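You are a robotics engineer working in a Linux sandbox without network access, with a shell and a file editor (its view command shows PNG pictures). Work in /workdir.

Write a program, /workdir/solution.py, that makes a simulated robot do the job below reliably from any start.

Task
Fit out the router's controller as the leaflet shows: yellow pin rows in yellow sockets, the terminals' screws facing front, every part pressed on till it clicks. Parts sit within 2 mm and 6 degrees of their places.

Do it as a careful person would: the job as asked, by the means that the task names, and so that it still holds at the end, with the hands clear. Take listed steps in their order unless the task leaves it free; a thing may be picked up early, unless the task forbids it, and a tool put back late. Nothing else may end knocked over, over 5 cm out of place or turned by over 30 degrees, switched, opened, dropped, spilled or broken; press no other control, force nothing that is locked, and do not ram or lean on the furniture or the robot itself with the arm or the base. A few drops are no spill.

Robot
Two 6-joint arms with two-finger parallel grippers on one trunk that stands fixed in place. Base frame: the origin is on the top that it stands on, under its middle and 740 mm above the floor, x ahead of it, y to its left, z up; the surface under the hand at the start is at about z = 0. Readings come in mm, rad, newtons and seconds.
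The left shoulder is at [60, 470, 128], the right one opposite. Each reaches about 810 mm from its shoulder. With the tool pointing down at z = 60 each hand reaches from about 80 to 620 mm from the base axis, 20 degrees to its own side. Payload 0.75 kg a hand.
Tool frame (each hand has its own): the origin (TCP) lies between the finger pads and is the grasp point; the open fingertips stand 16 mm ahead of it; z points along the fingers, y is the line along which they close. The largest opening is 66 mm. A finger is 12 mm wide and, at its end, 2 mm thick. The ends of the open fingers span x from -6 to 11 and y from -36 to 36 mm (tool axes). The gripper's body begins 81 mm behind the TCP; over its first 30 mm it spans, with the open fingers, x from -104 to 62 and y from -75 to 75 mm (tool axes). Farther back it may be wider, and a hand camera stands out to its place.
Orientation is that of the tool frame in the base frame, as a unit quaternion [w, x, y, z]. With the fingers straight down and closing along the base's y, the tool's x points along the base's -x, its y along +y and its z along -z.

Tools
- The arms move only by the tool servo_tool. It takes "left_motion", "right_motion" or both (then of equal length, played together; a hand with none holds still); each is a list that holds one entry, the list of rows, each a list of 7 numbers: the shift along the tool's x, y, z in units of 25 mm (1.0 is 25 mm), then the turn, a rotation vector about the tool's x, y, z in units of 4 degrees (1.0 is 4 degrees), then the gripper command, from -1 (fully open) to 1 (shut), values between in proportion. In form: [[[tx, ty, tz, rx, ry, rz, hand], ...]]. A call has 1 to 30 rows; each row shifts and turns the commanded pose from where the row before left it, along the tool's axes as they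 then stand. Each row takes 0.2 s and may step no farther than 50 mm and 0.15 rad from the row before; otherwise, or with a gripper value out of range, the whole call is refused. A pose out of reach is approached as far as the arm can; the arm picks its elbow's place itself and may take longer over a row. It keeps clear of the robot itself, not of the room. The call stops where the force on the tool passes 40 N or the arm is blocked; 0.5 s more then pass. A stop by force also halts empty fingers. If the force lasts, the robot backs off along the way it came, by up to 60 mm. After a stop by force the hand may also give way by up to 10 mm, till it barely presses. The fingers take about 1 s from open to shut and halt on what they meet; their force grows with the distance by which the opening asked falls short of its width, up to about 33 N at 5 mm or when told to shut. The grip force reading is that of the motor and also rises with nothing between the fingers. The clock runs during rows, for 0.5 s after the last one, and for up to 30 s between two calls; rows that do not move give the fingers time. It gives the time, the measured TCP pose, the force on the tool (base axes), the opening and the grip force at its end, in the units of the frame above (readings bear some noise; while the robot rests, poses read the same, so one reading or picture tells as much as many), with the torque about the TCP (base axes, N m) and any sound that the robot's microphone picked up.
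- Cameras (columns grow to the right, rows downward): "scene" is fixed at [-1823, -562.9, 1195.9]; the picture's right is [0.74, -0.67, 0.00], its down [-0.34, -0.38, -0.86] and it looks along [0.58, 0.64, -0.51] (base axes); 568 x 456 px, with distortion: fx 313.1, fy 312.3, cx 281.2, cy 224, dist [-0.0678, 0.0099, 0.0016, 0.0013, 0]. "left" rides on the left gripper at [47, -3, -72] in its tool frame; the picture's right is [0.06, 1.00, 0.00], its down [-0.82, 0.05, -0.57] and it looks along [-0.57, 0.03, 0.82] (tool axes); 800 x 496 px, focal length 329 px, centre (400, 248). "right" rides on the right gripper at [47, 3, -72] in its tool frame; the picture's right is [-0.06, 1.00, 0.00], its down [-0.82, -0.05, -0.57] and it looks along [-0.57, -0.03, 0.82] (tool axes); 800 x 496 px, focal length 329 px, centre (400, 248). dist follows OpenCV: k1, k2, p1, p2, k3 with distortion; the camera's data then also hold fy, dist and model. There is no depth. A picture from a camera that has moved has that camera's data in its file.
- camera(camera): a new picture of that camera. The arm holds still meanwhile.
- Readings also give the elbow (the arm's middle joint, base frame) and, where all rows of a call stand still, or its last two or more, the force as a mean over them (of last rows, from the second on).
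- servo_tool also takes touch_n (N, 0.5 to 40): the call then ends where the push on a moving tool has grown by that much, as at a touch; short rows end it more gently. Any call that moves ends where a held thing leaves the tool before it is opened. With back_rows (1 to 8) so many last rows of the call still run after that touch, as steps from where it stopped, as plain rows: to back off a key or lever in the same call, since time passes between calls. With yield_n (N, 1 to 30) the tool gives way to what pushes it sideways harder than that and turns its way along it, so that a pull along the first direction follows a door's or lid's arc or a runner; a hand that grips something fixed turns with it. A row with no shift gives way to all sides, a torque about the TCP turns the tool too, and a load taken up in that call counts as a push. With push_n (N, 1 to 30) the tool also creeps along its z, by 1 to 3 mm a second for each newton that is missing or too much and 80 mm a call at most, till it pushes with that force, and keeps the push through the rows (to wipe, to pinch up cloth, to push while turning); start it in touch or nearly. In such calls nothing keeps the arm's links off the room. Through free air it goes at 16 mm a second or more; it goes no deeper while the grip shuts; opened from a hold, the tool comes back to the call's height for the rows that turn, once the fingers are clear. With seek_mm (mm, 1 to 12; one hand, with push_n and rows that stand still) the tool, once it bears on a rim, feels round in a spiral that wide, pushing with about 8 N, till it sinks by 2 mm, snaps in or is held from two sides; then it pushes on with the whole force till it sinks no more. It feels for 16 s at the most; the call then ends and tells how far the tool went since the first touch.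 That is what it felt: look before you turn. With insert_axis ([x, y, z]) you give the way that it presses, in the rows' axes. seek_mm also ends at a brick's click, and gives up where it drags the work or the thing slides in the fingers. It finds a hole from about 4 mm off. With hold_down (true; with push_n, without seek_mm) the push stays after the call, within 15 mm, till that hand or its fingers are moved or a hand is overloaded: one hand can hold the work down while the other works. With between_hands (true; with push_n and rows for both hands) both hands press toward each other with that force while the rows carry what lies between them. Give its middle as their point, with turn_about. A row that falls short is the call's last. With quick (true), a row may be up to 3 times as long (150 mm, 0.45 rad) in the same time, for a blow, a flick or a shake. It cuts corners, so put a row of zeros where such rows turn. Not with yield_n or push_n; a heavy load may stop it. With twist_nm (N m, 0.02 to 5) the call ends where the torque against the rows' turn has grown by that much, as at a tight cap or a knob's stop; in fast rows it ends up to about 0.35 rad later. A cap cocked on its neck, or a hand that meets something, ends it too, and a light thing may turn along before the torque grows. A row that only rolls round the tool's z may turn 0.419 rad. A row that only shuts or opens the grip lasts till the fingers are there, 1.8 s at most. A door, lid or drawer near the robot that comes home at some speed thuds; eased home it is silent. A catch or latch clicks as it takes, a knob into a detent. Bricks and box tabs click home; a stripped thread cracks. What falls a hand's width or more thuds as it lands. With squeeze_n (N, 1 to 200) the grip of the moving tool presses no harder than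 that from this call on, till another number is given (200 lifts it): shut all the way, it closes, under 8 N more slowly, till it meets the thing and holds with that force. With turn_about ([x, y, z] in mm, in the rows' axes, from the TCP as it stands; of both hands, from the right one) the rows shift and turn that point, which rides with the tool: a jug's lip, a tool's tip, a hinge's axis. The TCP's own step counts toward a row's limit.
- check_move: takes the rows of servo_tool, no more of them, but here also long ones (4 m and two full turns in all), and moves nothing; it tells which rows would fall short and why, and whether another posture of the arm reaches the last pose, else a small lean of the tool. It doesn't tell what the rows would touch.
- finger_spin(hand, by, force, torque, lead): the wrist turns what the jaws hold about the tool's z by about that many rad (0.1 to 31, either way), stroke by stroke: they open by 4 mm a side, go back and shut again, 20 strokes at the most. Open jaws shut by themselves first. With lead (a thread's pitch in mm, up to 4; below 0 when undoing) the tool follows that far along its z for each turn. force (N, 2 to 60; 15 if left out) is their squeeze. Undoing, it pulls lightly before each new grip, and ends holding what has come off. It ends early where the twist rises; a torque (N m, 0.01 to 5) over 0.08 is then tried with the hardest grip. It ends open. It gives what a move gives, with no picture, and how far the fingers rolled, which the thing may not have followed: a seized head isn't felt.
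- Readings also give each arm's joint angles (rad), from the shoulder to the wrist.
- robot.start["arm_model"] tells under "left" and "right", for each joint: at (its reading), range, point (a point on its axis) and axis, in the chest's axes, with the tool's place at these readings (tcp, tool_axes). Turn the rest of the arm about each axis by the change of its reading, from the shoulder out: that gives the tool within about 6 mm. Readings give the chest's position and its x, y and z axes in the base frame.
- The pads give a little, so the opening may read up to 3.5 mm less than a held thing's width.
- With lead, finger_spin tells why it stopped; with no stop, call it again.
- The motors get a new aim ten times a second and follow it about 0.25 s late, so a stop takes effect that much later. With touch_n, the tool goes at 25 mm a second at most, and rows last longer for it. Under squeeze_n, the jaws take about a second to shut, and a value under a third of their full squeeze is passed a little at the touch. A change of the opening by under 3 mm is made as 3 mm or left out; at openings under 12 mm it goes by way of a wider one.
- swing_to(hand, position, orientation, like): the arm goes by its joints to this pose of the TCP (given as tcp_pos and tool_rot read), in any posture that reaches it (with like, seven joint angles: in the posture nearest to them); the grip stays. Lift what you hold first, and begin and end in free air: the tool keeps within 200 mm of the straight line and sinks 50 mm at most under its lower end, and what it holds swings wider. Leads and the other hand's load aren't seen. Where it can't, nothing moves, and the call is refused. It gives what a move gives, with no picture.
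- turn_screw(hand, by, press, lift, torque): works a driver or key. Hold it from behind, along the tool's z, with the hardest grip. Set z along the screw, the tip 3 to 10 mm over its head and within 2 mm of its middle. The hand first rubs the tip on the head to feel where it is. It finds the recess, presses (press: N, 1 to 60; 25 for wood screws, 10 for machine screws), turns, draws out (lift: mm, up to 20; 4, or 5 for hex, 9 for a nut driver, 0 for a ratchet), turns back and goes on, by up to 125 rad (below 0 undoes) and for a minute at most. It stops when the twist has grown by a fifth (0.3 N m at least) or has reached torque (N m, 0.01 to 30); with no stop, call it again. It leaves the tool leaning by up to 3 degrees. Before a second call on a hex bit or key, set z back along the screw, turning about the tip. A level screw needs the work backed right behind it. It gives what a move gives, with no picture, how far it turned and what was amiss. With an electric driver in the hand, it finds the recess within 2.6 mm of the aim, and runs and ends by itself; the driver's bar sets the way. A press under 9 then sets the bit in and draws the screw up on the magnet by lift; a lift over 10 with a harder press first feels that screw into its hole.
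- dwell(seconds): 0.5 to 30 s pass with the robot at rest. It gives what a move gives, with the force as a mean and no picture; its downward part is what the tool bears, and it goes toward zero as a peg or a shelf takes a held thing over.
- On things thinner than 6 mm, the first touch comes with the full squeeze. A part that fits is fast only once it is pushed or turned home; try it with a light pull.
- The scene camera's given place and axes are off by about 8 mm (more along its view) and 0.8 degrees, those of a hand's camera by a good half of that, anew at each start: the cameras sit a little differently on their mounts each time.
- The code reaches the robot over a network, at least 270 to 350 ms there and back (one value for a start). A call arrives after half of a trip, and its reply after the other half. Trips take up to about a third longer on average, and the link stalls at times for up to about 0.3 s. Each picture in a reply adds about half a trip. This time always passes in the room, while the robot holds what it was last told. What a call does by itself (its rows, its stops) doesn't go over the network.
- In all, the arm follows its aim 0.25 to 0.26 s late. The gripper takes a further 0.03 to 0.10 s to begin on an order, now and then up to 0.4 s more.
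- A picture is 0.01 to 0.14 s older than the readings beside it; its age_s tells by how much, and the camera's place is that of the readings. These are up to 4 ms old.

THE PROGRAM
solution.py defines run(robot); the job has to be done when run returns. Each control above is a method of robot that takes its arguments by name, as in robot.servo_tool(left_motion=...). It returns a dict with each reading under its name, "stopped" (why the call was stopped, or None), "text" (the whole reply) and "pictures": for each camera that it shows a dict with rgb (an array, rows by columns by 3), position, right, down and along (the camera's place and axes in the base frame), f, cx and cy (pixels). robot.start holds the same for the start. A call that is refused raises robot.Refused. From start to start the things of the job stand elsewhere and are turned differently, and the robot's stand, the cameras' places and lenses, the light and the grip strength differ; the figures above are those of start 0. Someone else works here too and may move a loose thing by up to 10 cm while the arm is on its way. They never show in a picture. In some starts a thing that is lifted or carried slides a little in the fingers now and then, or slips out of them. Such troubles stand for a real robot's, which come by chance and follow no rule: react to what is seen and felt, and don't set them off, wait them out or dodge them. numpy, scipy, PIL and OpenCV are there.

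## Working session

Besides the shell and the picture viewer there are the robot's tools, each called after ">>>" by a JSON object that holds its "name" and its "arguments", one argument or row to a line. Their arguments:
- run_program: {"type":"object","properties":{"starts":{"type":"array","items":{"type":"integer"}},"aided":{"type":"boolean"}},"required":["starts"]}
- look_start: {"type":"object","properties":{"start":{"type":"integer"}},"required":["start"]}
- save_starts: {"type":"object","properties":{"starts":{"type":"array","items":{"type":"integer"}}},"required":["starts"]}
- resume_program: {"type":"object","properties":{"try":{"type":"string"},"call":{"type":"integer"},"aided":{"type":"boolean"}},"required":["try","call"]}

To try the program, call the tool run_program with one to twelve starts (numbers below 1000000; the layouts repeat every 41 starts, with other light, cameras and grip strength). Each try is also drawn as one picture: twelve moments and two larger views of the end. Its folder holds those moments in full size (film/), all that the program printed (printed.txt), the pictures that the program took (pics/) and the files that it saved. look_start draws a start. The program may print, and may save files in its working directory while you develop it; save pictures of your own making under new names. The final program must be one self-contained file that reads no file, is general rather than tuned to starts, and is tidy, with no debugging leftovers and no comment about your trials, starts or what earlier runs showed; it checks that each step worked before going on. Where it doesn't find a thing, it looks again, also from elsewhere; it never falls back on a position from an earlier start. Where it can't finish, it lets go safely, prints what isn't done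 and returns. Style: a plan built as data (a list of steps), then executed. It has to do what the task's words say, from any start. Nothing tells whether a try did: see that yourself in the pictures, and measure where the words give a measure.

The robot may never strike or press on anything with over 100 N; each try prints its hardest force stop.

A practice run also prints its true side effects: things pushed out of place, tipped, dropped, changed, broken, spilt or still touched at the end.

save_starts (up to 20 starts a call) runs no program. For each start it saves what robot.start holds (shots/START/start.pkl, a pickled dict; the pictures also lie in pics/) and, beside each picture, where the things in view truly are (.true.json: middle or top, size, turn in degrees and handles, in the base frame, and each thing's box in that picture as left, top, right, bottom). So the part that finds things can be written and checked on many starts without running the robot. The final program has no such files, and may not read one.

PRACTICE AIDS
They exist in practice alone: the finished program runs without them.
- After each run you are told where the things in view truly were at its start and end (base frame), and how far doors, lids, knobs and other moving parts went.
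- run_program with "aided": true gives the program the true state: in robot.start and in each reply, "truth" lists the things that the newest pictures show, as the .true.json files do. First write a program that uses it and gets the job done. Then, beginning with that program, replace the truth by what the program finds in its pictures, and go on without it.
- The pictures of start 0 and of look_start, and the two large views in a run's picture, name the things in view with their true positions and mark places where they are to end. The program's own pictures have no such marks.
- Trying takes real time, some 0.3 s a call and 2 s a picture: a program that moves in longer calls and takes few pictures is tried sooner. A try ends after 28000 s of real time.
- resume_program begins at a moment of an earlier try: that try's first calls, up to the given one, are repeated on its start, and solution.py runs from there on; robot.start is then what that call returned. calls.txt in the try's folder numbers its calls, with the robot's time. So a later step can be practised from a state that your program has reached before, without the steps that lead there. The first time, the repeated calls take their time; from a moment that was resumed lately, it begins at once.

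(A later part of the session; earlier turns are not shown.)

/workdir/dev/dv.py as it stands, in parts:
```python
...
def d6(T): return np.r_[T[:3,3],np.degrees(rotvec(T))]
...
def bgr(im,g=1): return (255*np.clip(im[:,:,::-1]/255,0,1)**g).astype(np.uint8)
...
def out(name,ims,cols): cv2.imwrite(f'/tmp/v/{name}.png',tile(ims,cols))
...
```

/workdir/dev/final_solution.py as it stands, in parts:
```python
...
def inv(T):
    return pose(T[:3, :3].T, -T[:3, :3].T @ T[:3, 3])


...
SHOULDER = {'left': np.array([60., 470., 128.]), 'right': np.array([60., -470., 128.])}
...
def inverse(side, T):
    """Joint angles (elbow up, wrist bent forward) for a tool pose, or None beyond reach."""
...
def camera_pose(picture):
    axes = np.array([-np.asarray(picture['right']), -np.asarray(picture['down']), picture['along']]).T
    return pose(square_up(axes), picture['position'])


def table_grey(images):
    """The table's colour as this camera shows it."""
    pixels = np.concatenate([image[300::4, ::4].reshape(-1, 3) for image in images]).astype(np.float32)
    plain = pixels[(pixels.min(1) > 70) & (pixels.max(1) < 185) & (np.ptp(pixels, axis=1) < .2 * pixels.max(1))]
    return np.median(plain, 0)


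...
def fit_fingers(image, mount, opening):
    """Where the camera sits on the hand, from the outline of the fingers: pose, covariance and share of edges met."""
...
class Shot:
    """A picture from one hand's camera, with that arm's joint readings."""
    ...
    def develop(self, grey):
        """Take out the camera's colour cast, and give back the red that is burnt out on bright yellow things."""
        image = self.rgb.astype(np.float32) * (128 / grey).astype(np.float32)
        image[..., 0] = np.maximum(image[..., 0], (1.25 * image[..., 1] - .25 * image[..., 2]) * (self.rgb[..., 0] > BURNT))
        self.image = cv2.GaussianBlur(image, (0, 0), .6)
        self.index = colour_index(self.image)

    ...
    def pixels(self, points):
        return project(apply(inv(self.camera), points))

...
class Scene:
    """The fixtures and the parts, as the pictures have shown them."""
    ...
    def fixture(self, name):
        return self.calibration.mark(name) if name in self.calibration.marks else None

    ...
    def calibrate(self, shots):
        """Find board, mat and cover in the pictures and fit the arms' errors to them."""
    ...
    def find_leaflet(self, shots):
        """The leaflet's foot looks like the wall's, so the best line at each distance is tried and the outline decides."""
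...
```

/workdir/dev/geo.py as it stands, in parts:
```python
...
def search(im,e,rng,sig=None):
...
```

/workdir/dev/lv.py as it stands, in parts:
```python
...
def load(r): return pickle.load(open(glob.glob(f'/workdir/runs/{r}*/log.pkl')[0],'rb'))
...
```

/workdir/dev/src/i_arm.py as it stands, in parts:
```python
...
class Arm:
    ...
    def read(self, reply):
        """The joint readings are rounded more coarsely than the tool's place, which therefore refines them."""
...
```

View /tmp/v/o.png

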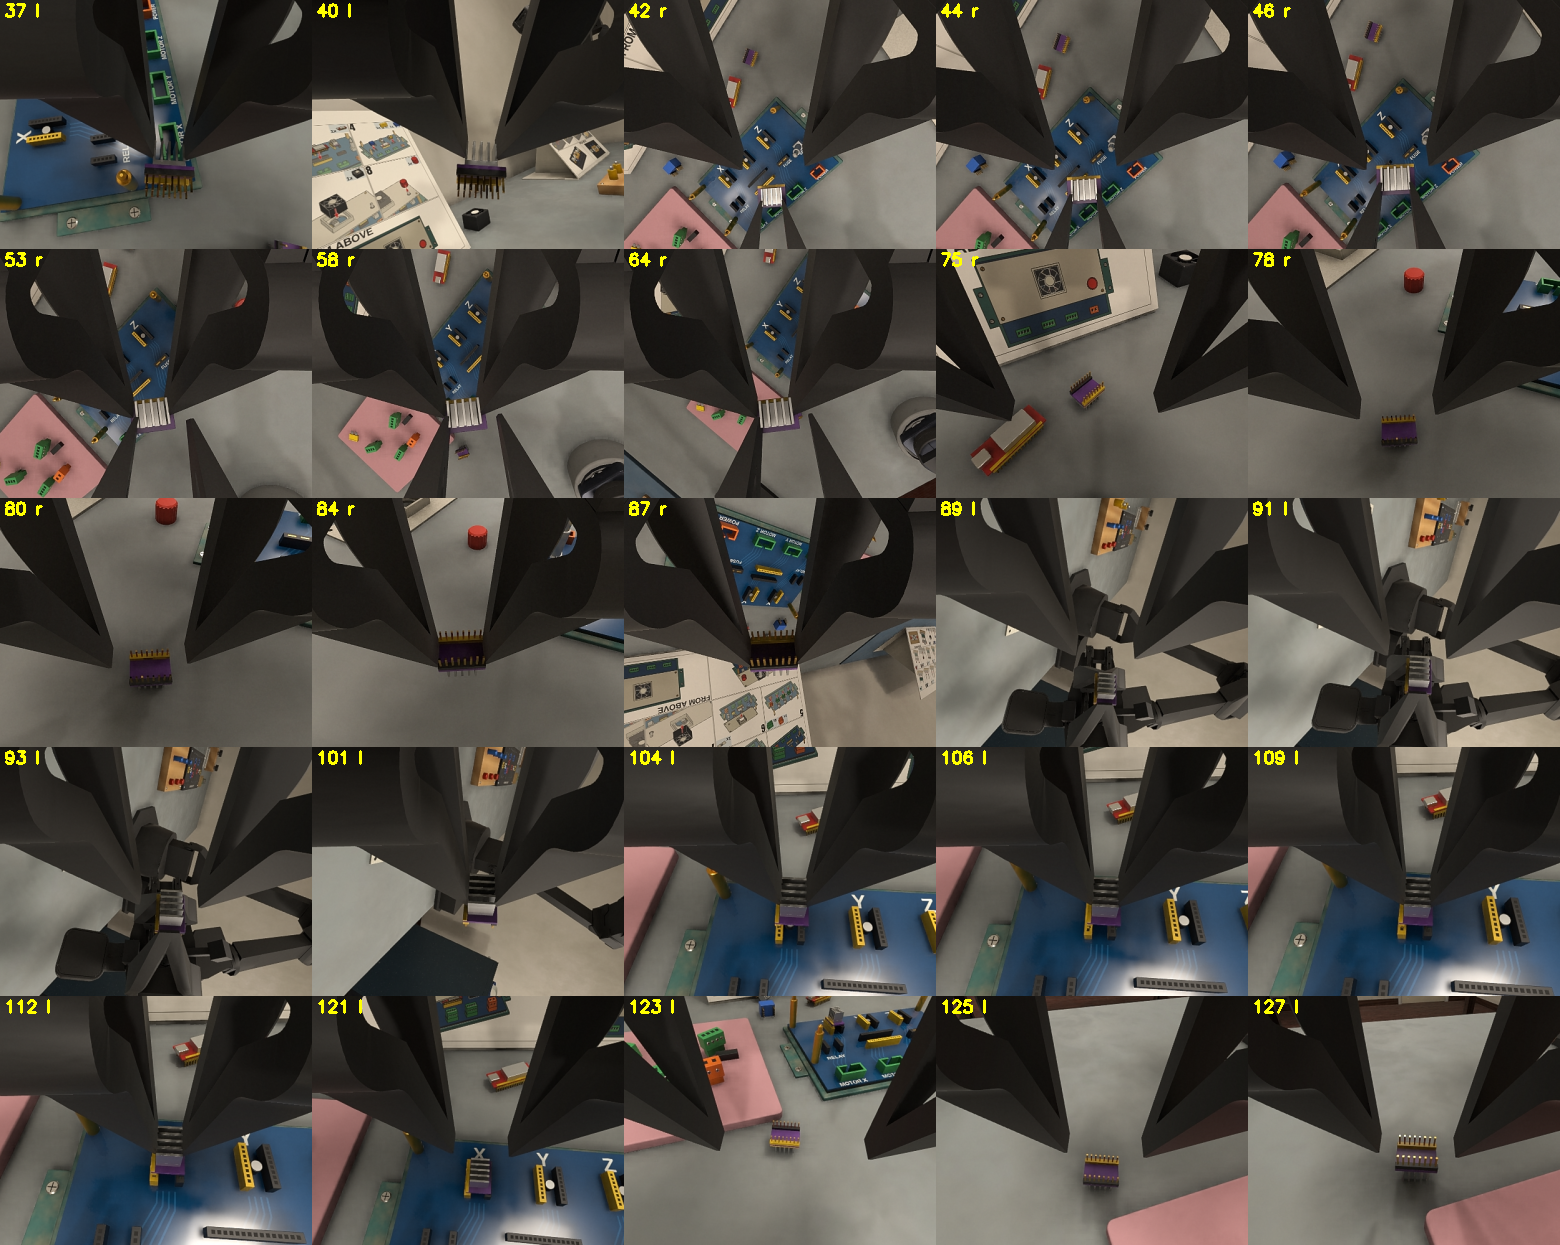

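View /workdir/runs/044_start36/film.png

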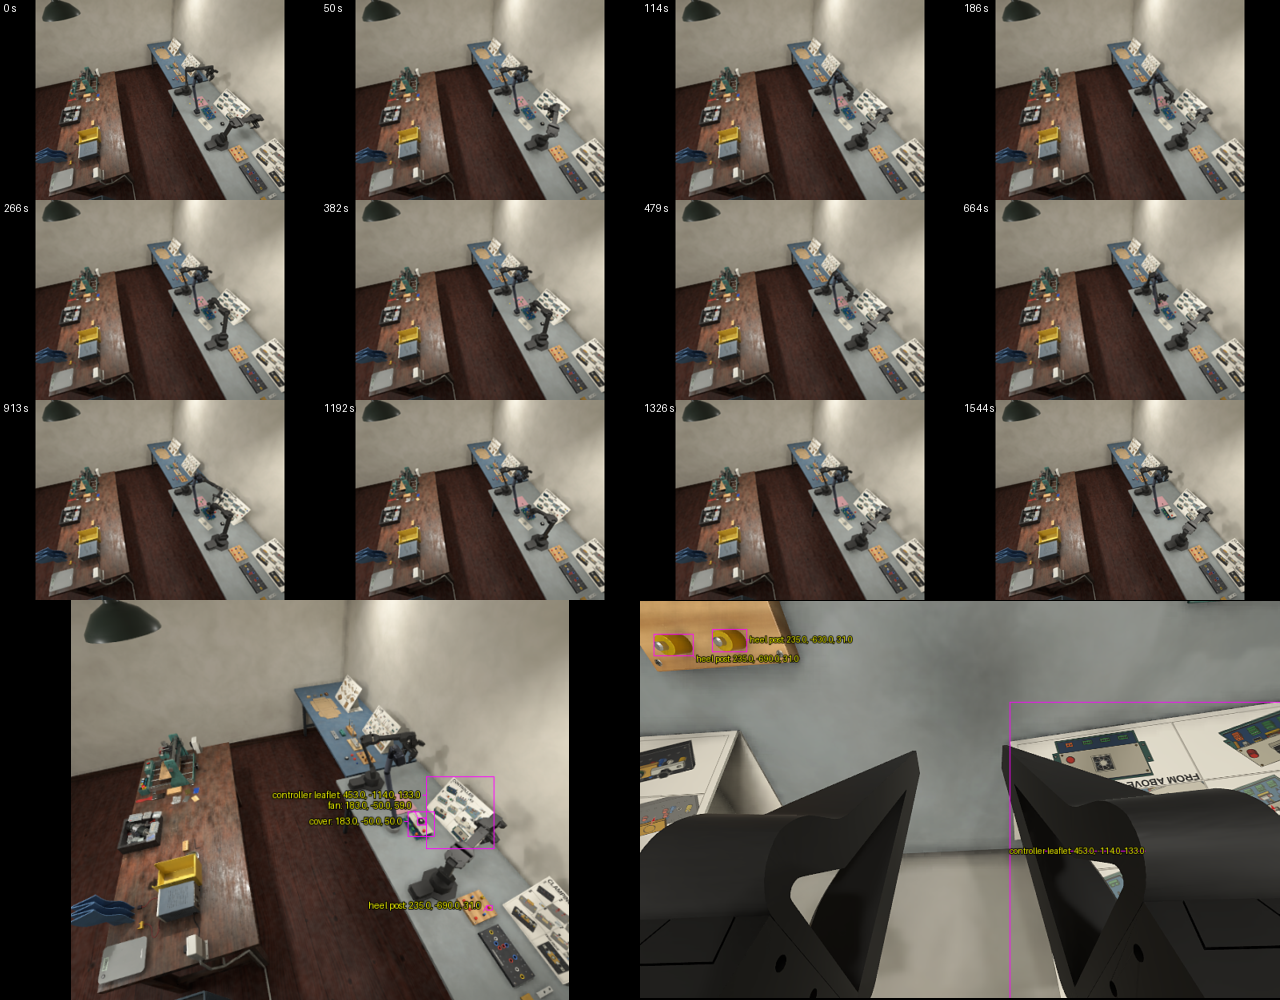

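```bash
cd /workdir/dev; export OMP_NUM_THREADS=1 OPENBLAS_NUM_THREADS=1; python3 - <<'EOF'
import glob,re,collections,numpy as np
R=collections.defaultdict(list);B=collections.Counter();seen={}
for f in sorted(glob.glob('/workdir/runs/0[234]*/printed.txt')):
    Ls=open(f).read().split('\n');mode=None
    for i,l in enumerate(Ls):
        m=re.search(r'surveyed board \[(.*?)\]',l)
        if m: v=[float(x) for x in m[1].split()];seen[int(f.split('start')[1].split('/')[0])%41]=(round((v[0]-17)/50)*50+17,round(v[1]/50)*50)
        if ' PICK ' in l or ' PASS ' in l: mode=(l.split()[1],l.split()[2])
        m=re.search(r'gripped opening ([\d.]+) width ([\d.]+)',l)
        if m and mode: R[mode].append((float(m[1])-float(m[2]),f.split('/')[3][4:]+':'+l.split()[0],Ls[i+1][:40]))
for k,v in sorted(R.items()):
    d=np.array([x[0] for x in v]);print(k,len(d),np.percentile(d,[1,10,50,90,99]).round(1),[(round(a,1),b,c.split()[1] if c[0].isdigit() else c[13:]) for a,b,c in v if .1<a<2.5 and k[0]=='PASS'])
print(collections.Counter(seen.values()))
EOF
grep -n "def stand_corners" -A14 src/b_shapes.py; grep -n "def hand_corners" -B28 -A8 src/b_shapes.py
```

```text
('PASS', 'driver') 208 [-4.6 -1.3 -1.1 -0.9  2.3] []
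('PASS', 'fuse') 87 [-5.1 -1.3 -0.9 -0.7  4.4] []
('PASS', 'module') 2 [-0.8 -0.8 -0.7 -0.6 -0.6] []
('PASS', 'motor') 34 [-0.9 -0.8 -0.8 -0.7 -0.5] []
('PASS', 'power') 48 [-0.9 -0.9 -0.8 -0.6  0.3] [(0.8, 'start7:447', 'inspect')]
('PASS', 'relay') 69 [-0.9 -0.9 -0.8 -0.6  0.7] []
('PICK', 'cover') 73 [-0.6 -0.6 -0.4 -0.4 -0.4] []
('PICK', 'driver') 248 [-1.2 -1.  -0.7 -0.5  4.9] []
('PICK', 'fan') 68 [-1.3 -1.3 -1.2 -1.1 -1.1] []
('PICK', 'fuse') 88 [-3.7 -1.2 -1.  -0.8 -0.8] []
('PICK', 'knob') 68 [-1.3 -1.3 -1.1 -1.  -0.9] []
('PICK', 'module') 86 [-13.1  -1.   -0.7  -0.5   3.7] []
('PICK', 'motor') 205 [-0.9 -0.8 -0.8 -0.6 -0.5] []
('PICK', 'power') 79 [-1.  -1.  -0.8 -0.7 -0.5] []
('PICK', 'relay') 83 [-1.  -0.9 -0.8 -0.8 -0.7] []
Counter({(317, -50): 9, (267, -100): 5, (317, 50): 5, (267, 0): 3, (267, -50): 2, (217, -50): 2, (217, -100): 2, (317, 0): 1, (167, -100): 1, (317, -100): 1, (267, 50): 1})
214:def stand_corners():
215-    """The mast and the two arms' feet."""
216-    parts = [block((-53, 53), (-53, 53), (0, 75)), block((-30, 30), (-30, 30), (0, 900))]
217-    for x, y, _ in SHOULDER.values():
218-        parts += [block((x - 102, x + 102), (y - 48, y + 48), (0, 24)), block((x - 48, x + 48), (y - 102, y + 102), (0, 24)),
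219-                  block((x - 55, x + 55), (y - 55, y + 55), (0, 170))]
220-        parts += [apply(pose(rz(a), (x, y, 0)), block((-104, 104), (-42, 42), (0, 24))) for a in (45, -45)]
221-    return np.array(parts)
222-
223-
224-STAND = stand_corners()
225-SURROUNDINGS = np.array([block((-400, 900), (-1200, 1200), (-50, 0)), block((660, 900), (-1200, 1200), (0, 900)),
226-                         block((170, 660), (-900, -490), (0, 55)), block((170, 660), (520, 900), (0, 55))])
181-            for sign in (-1, 1):
182-                a = np.arctan2(to[1], to[0]) + sign * np.arccos(min(half[0] / max(norm(to[:2]), 1e-6), 1))
183-                points.append(self.centre[i] + half * [np.cos(a), np.sin(a), 0] + rise)
184-                tangents.append(np.tile(UP, (len(rise), 1)))
185-                owners.append(np.full(len(rise), i))
186-        return np.concatenate(points), np.concatenate(tangents), np.concatenate(owners)
187-
188-
189-# ---------------------------------------------------------------- the robot's own bodies
190-
191-def finger_corners(opening, back=-47., front=16.):
192-    """The two wedge-shaped fingers between two places along the tool's z."""
193-    tip, root = np.array([-2.26, 7.49, -.03, 1.48]), np.array([-25.84, 20.03, 6.56, 29.4])
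194-    ends = [(z, tip + (root - tip) * (16 - z) / 63) for z in (back, front)]
195-    return np.array([[[x, sign * (opening / 2 + y), z] for z, (x0, x1, y0, y1) in ends
196-                      for x in (x0, x1) for y in (y0, y1)] for sign in (-1, 1)])
197-
198-
199-def finger_outline(opening):
200-    knuckles = [[-2.5, side * (opening / 2 + 17), -54] + CORNERS * [24.5, 12, 14.5] for side in (-1, 1)]
201-    return np.concatenate([finger_corners(opening), knuckles])
202-
203-
204-HAND_BODY = np.array([block((-36, 36), (-78, 78), (-115, -58)), block((30, 69), (-19, 19), (-95, -53)),
205-                      block((-112, -30), (-32, 32), (-150, -73)), block((-44, 44), (-44, 44), (-240, -110))])
206-
207-
208-@functools.lru_cache(None)
209:def hand_corners(opening):
210-    """The hand for keeping clear of things: the two fingers as they are, then the rest with a margin."""
211-    return np.concatenate([finger_corners(opening), finger_outline(opening + 4)[2:], HAND_BODY])
212-
213-
214-def stand_corners():
215-    """The mast and the two arms' feet."""
216-    parts = [block((-53, 53), (-53, 53), (0, 75)), block((-30, 30), (-30, 30), (0, 900))]
217-    for x, y, _ in SHOULDER.values():
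```

```bash
cd /workdir/dev; export OMP_NUM_THREADS=1 OPENBLAS_NUM_THREADS=1; cat > t105.py <<'EOF'
# draw lines x=const on the table in the far survey shot, with the calibrated camera
from ov import *
import json
def DEBUG(*a,**k): pass
c=pickle.loads(next(iter(pickle.load(open('/workdir/runs/041_start27/snaps.pkl','rb')).values())));M={s:c['arms'][s]['mount'] for s in SHOULDER}
ims=[]
for run in sys.argv[1:]:
    d='/workdir/runs/'+run+'/pics/'
    F=sorted((f for f in glob.glob(d+'*.png') if '/000_' not in f),key=lambda f:int(f.split('/')[-1].split('_')[0]))
    def mk(f):
        side=f[:-4].split('_')[-1];p=json.load(open(f[:-4]+'.json'));return Shot(side,inverse(side,camera_pose(p)@inv(M[side])),66.,cv2.imread(f)[::-1,::-1,::-1])
    shots=[mk(f) for f in F[:10]];sc=Scene()
    for side in SHOULDER:
        ss=[s for s in shots if s.side==side];sc.greys[side]=table_grey([s.rgb for s in ss])
        for s in ss: s.develop(sc.greys[side])
        sc.mounts[side]=fit_fingers(np.max([s.image for s in ss],0),M[side],66.)[0]
    sc.calibrate(shots);sc.find_leaflet(shots);bx=sc.fixture('board')[0,3];print(run,sc.fixture('board')[:3,3],d6(sc.leaflet))
    for s in (shots[0],shots[5]):
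        o=bgr(s.image,.8).copy()
        for dx in (400,450,500):
            for p in s.pixels(np.array([[bx+dx,y,0] for y in range(-900,900,25)])): cv2.circle(o,(int(p[0]),int(p[1])),2,(0,255*(dx!=450),255),-1)
        ims.append(o)
out('o',ims,2)
EOF
python3 t105.py 044_start36 044_start35
```

```text
044_start36 [170.43 -45.27   0.  ] [ 362.87 -116.     -0.     -0.02    0.02    5.57]
044_start35 [221.53 -50.43   0.  ] [ 333.84 -108.04    0.06   -0.03    0.03   -0.39]
```

View /tmp/v/o.png

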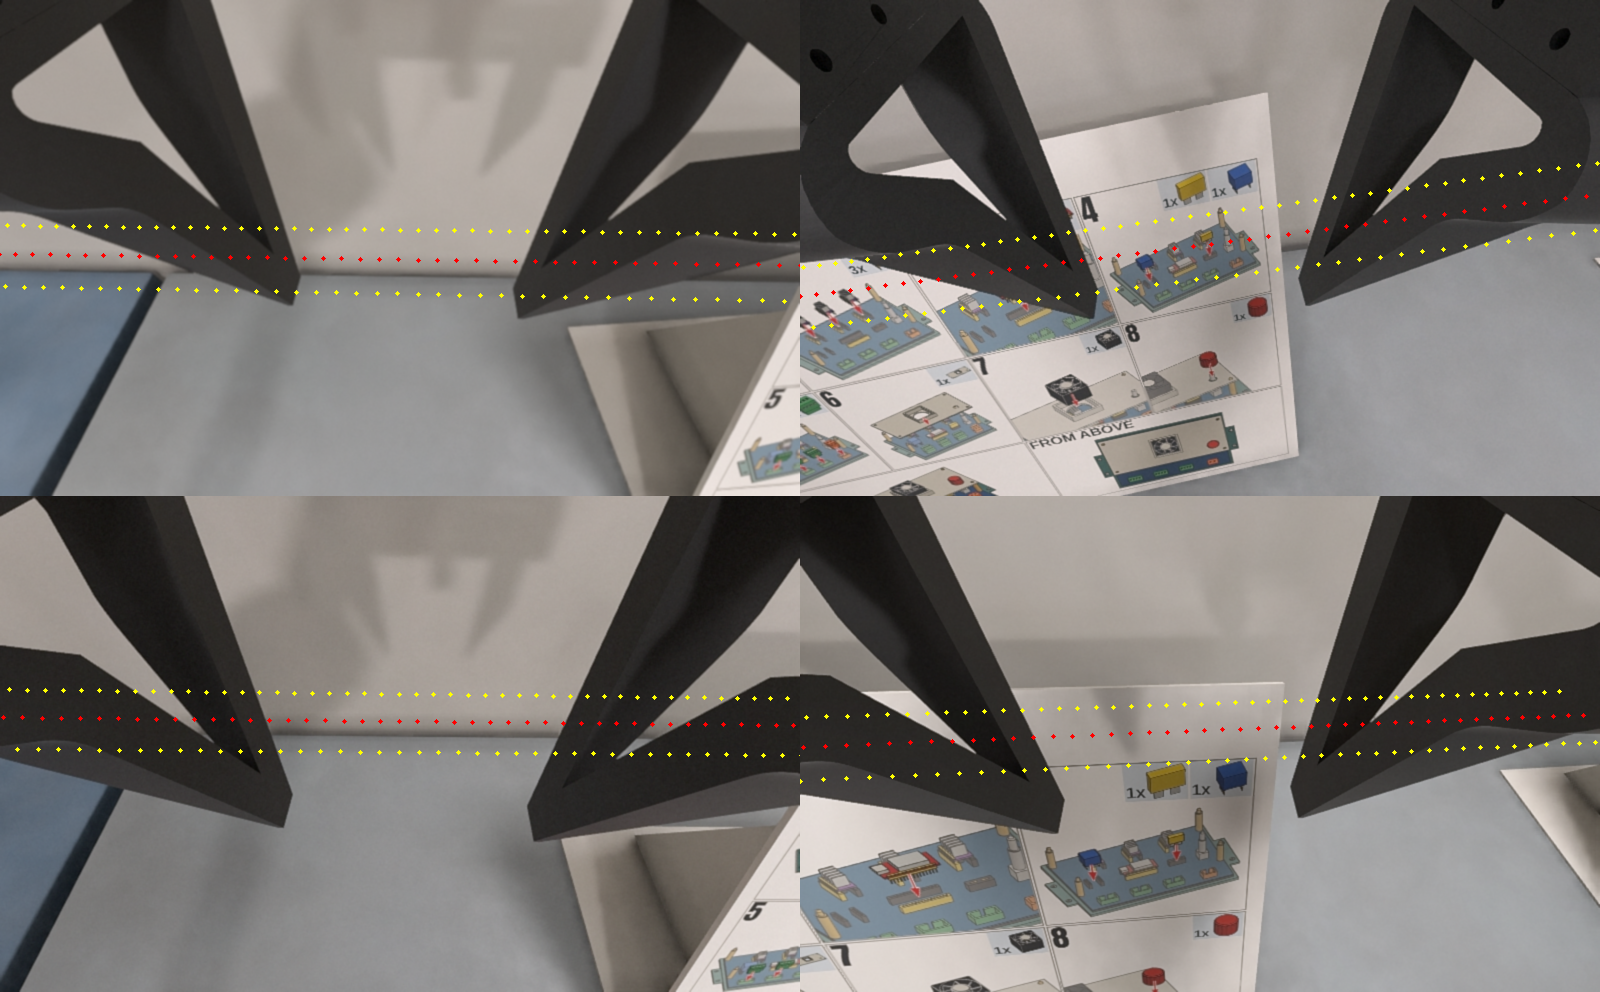

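```bash
cd /workdir/dev; ls; wc -l src/*.py; cat src/b_shapes.py
```

```text
arm0.py
base0.py
bmodel.py
board1.pkl
board2.pkl
cal1.pkl
cal7.pkl
chk.py
dv.py
e1.py
e10.py
e2.py
e3.py
e4.py
e5.py
e6.py
e7.py
e8.py
e9.py
ed_tmp.py
final.sh
final_solution.py
geo.py
head.txt
kin.py
lint.py
lv.py
mk.sh
ov.py
pm2.py
pmodel.py
pp.pkl
rec.py
res.sh
s.sh
show.sh
sm.py
src
src_v1
src_v2
src_v3
src_v4
sub.py
t1.py
t10.py
t100.py
t101.py
t102.py
t103.py
t104.py
t105.py
t11.py
t12.py
t13.py
t14.py
t15.py
t16.py
t17.py
t18.py
t19.py
t2.py
t20.py
t21.py
t22.py
t23.py
t24.py
t25.py
t26.py
t27.py
t28.py
t29.py
t3.py
t30.py
t31.py
t4.py
t40.py
t41.py
t42.py
t43.py
t44.py
t45.py
t46.py
t47.py
t48.py
t49.py
t5.py
t50.py
t51.py
t6.py
t60.py
t61.py
t62.py
t63.py
t64.py
t65.py
t66.py
t67.py
t68.py
t7.py
t70.py
t71.py
t72.py
t73.py
t74.py
t75.py
t76.py
t77.py
t78.py
t79.py
t8.py
t80.py
t81.py
t82.py
t83.py
t84.py
t85.py
t86.py
t9.py
t90.py
t91.py
t92.py
t93.py
t94.py
t95.py
t96.py
t97.py
t98.py
t99.py
tr.py
tr2.py
v.py
   129 src/a_geo.py
   226 src/b_shapes.py
   163 src/c_vision.py
   141 src/d_models.py
    76 src/e_find.py
    94 src/f_search.py
    77 src/g_calibration.py
   228 src/h_scene.py
   174 src/i_arm.py
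   396 src/j_planner.py
   261 src/k_cell.py
   340 src/l_job.py
    17 src/m_plan.py
    15 src/x_run.py
  2337 total


# ---------------------------------------------------------------- colours

# material: hue range (degrees; None for greys), saturation range, brightness range (the table is 128)
COLOURS = {
    'table': (None, (0, .04), (64, 200)),
    'mat': ((346, 356), (.2, .35), (70, 255)),
    'board': ((203, 216), (.45, 1), (25, 170)),
    'teal': ((150, 195), (.15, .6), (35, 170)),
    'blue': ((219, 230), (.42, .84), (35, 255)),
    'green': ((105, 140), (.3, .75), (25, 220)),
    'yellow': ((40, 55), (.52, 1), (55, 255)),
    'gold': ((25, 48), (.4, 1), (50, 255)),
    'orange': ((14, 26), (.6, 1), (50, 255)),
    'red': ((359, 368), (.36, .9), (40, 255)),
    'purple': ((268, 290), (.2, .7), (25, 215)),
    'cream': ((22, 45), (.085, .17), (75, 255)),
    'black': (None, (0, .3), (0, 60)),
    'metal': (None, (0, .22), (55, 255)),
    'pins': ((25, 48), (.35, 1), (45, 255)),
    'screw': (None, (0, .3), (25, 255)),
    'shade': (None, (0, .3), (0, 255)),
    'hole': (None, (0, 1), (0, 125)),
}
MATERIAL = {name: i for i, name in enumerate(COLOURS)}


def colour_table():
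    """How well each colour (64 levels a channel) suits each material, from 0 to 1."""
    levels = np.arange(64, dtype=np.float32) * 4 + 2
    rgb = np.stack(np.meshgrid(levels, levels, levels, indexing='ij'), -1).reshape(1, -1, 3)
    hue, sat, val = cv2.cvtColor(rgb, cv2.COLOR_RGB2HSV)[0].T
    table = []
    for hues, sats, vals in COLOURS.values():
        miss = (np.maximum(np.maximum(sats[0] - sat, sat - sats[1]), 0) / (.015 + .1 * sat + 2.5 / val)) ** 2
        miss += (np.maximum(np.maximum(vals[0] - val, val - vals[1]), 0) / (6 + .08 * val)) ** 2
        if hues:
            off = np.abs((hue - np.mean(hues) + 180) % 360 - 180) - (hues[1] - hues[0]) / 2
            miss += (np.maximum(off, 0) / (1.5 + 120 / (sat * val + 12))) ** 2
        table.append(np.exp(-miss / 2))
    return np.array(table, np.float32)


SUITS = colour_table()
GROUND = SUITS[[MATERIAL[m] for m in ('table', 'mat', 'board')]].max(0)
PLAIN = [MATERIAL[m] for m in COLOURS if m not in ('metal', 'pins', 'screw', 'shade', 'hole')]
LIKELIEST = np.where(SUITS[PLAIN].max(0) > .6, np.array(PLAIN)[SUITS[PLAIN].argmax(0)], -1)
MERIT = SUITS - .9 * GROUND - .1
MERIT[MATERIAL['pins']] = .3 + .6 * SUITS[MATERIAL['pins']] - .55 * GROUND


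def colour_index(image):
    c = np.clip(image, 0, 255).astype(np.int32) >> 2
    return c[..., 0] << 12 | c[..., 1] << 6 | c[..., 2]


# ---------------------------------------------------------------- solids

CORNERS = np.array([[x, y, z] for z in (-1, 1) for x in (-1, 1) for y in (-1, 1)], float)
NOTHING = np.zeros((0, 8, 3))
FACES = np.array([[0, 1, 4], [2, 3, 6], [0, 2, 4], [1, 3, 5], [0, 1, 2], [4, 5, 6]])


def box(material, x, y, length, width, bottom, top):
    return MATERIAL[material], 0, x, y, (bottom + top) / 2, length / 2, width / 2, (top - bottom) / 2


def disc(material, x, y, radius, bottom, top):
    return MATERIAL[material], 1, x, y, (bottom + top) / 2, radius, radius, (top - bottom) / 2


def block(x, y, z):
    """The corners of a box, from its extents along the axes."""
    low, high = np.array([x, y, z], float).T
    return (low + high) / 2 + (high - low) / 2 * CORNERS


def beam(a, b, half):
    along = unit(b - a)
    across = unit(np.cross(along, UP + [1e-3, 2e-3, 0]))
    return (a + b) / 2 + CORNERS * [half, half, norm(b - a) / 2] @ np.array([across, np.cross(along, across), along])


class Solids:
    """Convex six-faced bodies, each given by its eight corners: things that hide or stand in the way."""

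    def __init__(self, corners):
        self.corners = np.reshape(corners, (-1, 8, 3))
        a, b, c = np.moveaxis(self.corners[:, FACES], 2, 0)
        normal = unit(np.cross(b - a, c - a))
        self.normal = normal * np.sign(((a - self.corners.mean(1)[:, None]) * normal).sum(2))[..., None]
        self.level = (self.normal * a).sum(2)
        self.low, self.high = self.corners.min(1), self.corners.max(1)

    def clearance(self, other, within=25.):
        """A lower bound of the distance to the other bodies, below zero where they may overlap."""
        near = ((self.low[:, None] < other.high + within) & (self.high[:, None] > other.low - within)).all(2)
        if not near.any():
            return within
        i, j = np.nonzero(near)
        gaps = np.maximum(*[((a.normal[m] @ b.corners[n].transpose(0, 2, 1)).min(2) - a.level[m]).max(1)
                            for a, m, b, n in ((self, i, other, j), (other, j, self, i))])
        close = gaps < within
        if not close.any():
            return within
        pair = self.corners[i[close]], other.corners[j[close]]
        a, b = (corners[:, [1, 2, 4, 5, 6, 7]] - corners[:, [0, 0, 0, 1, 2, 3]] for corners in pair)
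        axes = unit(np.cross(a[:, :, None], b[:, None]).reshape(-1, 36, 3) + 1e-6)
        a, b = (axes @ corners.transpose(0, 2, 1) for corners in pair)
        apart = np.maximum(a.min(2) - b.max(2), b.min(2) - a.max(2)).max(1)
        return min(float(np.maximum(gaps[close], apart).min()), within)

    def hide(self, eye, points, margin=.4):
        """Which points lie behind a body, seen from the eye."""
        if not len(points) or not len(self.corners):
            return np.zeros(len(points), bool)
        room = (self.level + margin - self.normal @ eye).T[..., None].astype(np.float32)
        rate = self.normal.transpose(1, 0, 2).astype(np.float32) @ (points - eye).T.astype(np.float32)
        t = room / np.where(np.abs(rate) < 1e-6, 1e-6, rate)
        enter, leave = np.where(rate < -1e-6, t, 0).max(0), np.where(rate < -1e-6, np.inf, t).min(0)
        return ((enter < leave) & (enter < 1 - 1.5 / norm(points - eye))).any(0)


class Shape:
    """A thing made of coloured boxes and upright cylinders, with sample points along its edges."""

    def __init__(self, pieces, spacing):
        rows = np.array(pieces, float)
        self.material = np.append(rows[:, 0].astype(int), -1)
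        self.round, self.centre, self.half = rows[:, 1] > 0, rows[:, 2:5], rows[:, 5:8]
        self.corners = self.centre[:, None] + self.half[:, None] * CORNERS
        self.points = self.corners.reshape(-1, 3)
        self.middle = (self.points.min(0) + self.points.max(0)) / 2
        self.radius = norm(self.points - self.middle).max()
        self.spacing = spacing
        samples = []
        for i, half in enumerate(self.half):
            if self.round[i]:
                for a in np.linspace(0, 2 * np.pi, int(np.clip(6.3 * half[0] / spacing, 8, 40)), endpoint=False):
                    out = np.array([np.cos(a), np.sin(a), 0])
                    samples += [(i, *(out + z * UP), *np.cross(UP, out), *out, *(z * UP)) for z in (-1, 1)]
                continue
            for k in range(3):
                for a in (EYE[k - 1], -EYE[k - 1]):
                    for b in (EYE[k - 2], -EYE[k - 2]):
                        samples += [(i, *(a + b + t * EYE[k]), *EYE[k], *a, *b) for t in self.spread(half[k])]
        samples = np.array(samples)
        self.owner = samples[:, 0].astype(int)
        self.samples = self.centre[self.owner] + self.half[self.owner] * samples[:, 1:4]
        self.tangent, self.sides = samples[:, 4:7], samples[:, 7:].reshape(-1, 2, 3)

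    def spread(self, half):
        n = int(np.clip((2 * half - .6) / self.spacing, 0, 30))
        return ((np.arange(n) + .5) * 2 / max(n, 1) - 1) * (1 - .3 / half)

    def cast(self, eye, rays):
        """For each ray: the depth at which it meets the shape, the piece (-1 for none) and the face's axis."""
        d = np.where(np.abs(rays) < 1e-9, 1e-9, rays).astype(np.float32).T
        c, h = (self.centre - eye).astype(np.float32), self.half.astype(np.float32)
        mid, spread = c.T[..., None] / d[:, None], h.T[..., None] / np.abs(d[:, None])
        r = self.round
        if r.any():
            flat = d[0] ** 2 + d[1] ** 2
            square = (h[r, :1] ** 2 - (c[r, 1:2] * d[0] - c[r, :1] * d[1]) ** 2 / flat) / flat
            mid[:2, r], spread[:2, r] = c[r, :2] @ d[:2] / flat, np.sign(square) * np.sqrt(np.abs(square))
        near = mid - spread
        enter = near.max(0)
        enter[(enter > (mid + spread).min(0)) | (enter < 0)] = np.inf
        piece, each = enter.argmin(0), np.arange(len(rays))
        depth = enter[piece, each]
        return depth, np.where(np.isfinite(depth), piece, -1), near[:, piece, each].argmax(0)

    def outline(self, eye):
        """Points on the edges that face the eye, their directions and the pieces they belong to."""
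        facing = (np.einsum('nkj,nj->nk', self.sides, eye - self.samples) > 0).any(1)
        points, tangents, owners = [self.samples[facing]], [self.tangent[facing]], [self.owner[facing]]
        for i in np.flatnonzero(self.round):
            to, half = eye - self.centre[i], self.half[i]
            rise = self.spread(half[2])[:, None] * half[2] * UP
            for sign in (-1, 1):
                a = np.arctan2(to[1], to[0]) + sign * np.arccos(min(half[0] / max(norm(to[:2]), 1e-6), 1))
                points.append(self.centre[i] + half * [np.cos(a), np.sin(a), 0] + rise)
                tangents.append(np.tile(UP, (len(rise), 1)))
                owners.append(np.full(len(rise), i))
        return np.concatenate(points), np.concatenate(tangents), np.concatenate(owners)


# ---------------------------------------------------------------- the robot's own bodies

def finger_corners(opening, back=-47., front=16.):
    """The two wedge-shaped fingers between two places along the tool's z."""
    tip, root = np.array([-2.26, 7.49, -.03, 1.48]), np.array([-25.84, 20.03, 6.56, 29.4])
    ends = [(z, tip + (root - tip) * (16 - z) / 63) for z in (back, front)]
    return np.array([[[x, sign * (opening / 2 + y), z] for z, (x0, x1, y0, y1) in ends
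                      for x in (x0, x1) for y in (y0, y1)] for sign in (-1, 1)])


def finger_outline(opening):
    knuckles = [[-2.5, side * (opening / 2 + 17), -54] + CORNERS * [24.5, 12, 14.5] for side in (-1, 1)]
    return np.concatenate([finger_corners(opening), knuckles])


HAND_BODY = np.array([block((-36, 36), (-78, 78), (-115, -58)), block((30, 69), (-19, 19), (-95, -53)),
                      block((-112, -30), (-32, 32), (-150, -73)), block((-44, 44), (-44, 44), (-240, -110))])


@functools.lru_cache(None)
def hand_corners(opening):
    """The hand for keeping clear of things: the two fingers as they are, then the rest with a margin."""
    return np.concatenate([finger_corners(opening), finger_outline(opening + 4)[2:], HAND_BODY])


def stand_corners():
    """The mast and the two arms' feet."""
    parts = [block((-53, 53), (-53, 53), (0, 75)), block((-30, 30), (-30, 30), (0, 900))]
    for x, y, _ in SHOULDER.values():
        parts += [block((x - 102, x + 102), (y - 48, y + 48), (0, 24)), block((x - 48, x + 48), (y - 102, y + 102), (0, 24)),
                  block((x - 55, x + 55), (y - 55, y + 55), (0, 170))]
        parts += [apply(pose(rz(a), (x, y, 0)), block((-104, 104), (-42, 42), (0, 24))) for a in (45, -45)]
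    return np.array(parts)


STAND = stand_corners()
SURROUNDINGS = np.array([block((-400, 900), (-1200, 1200), (-50, 0)), block((660, 900), (-1200, 1200), (0, 900)),
                         block((170, 660), (-900, -490), (0, 55)), block((170, 660), (520, 900), (0, 55))])
```

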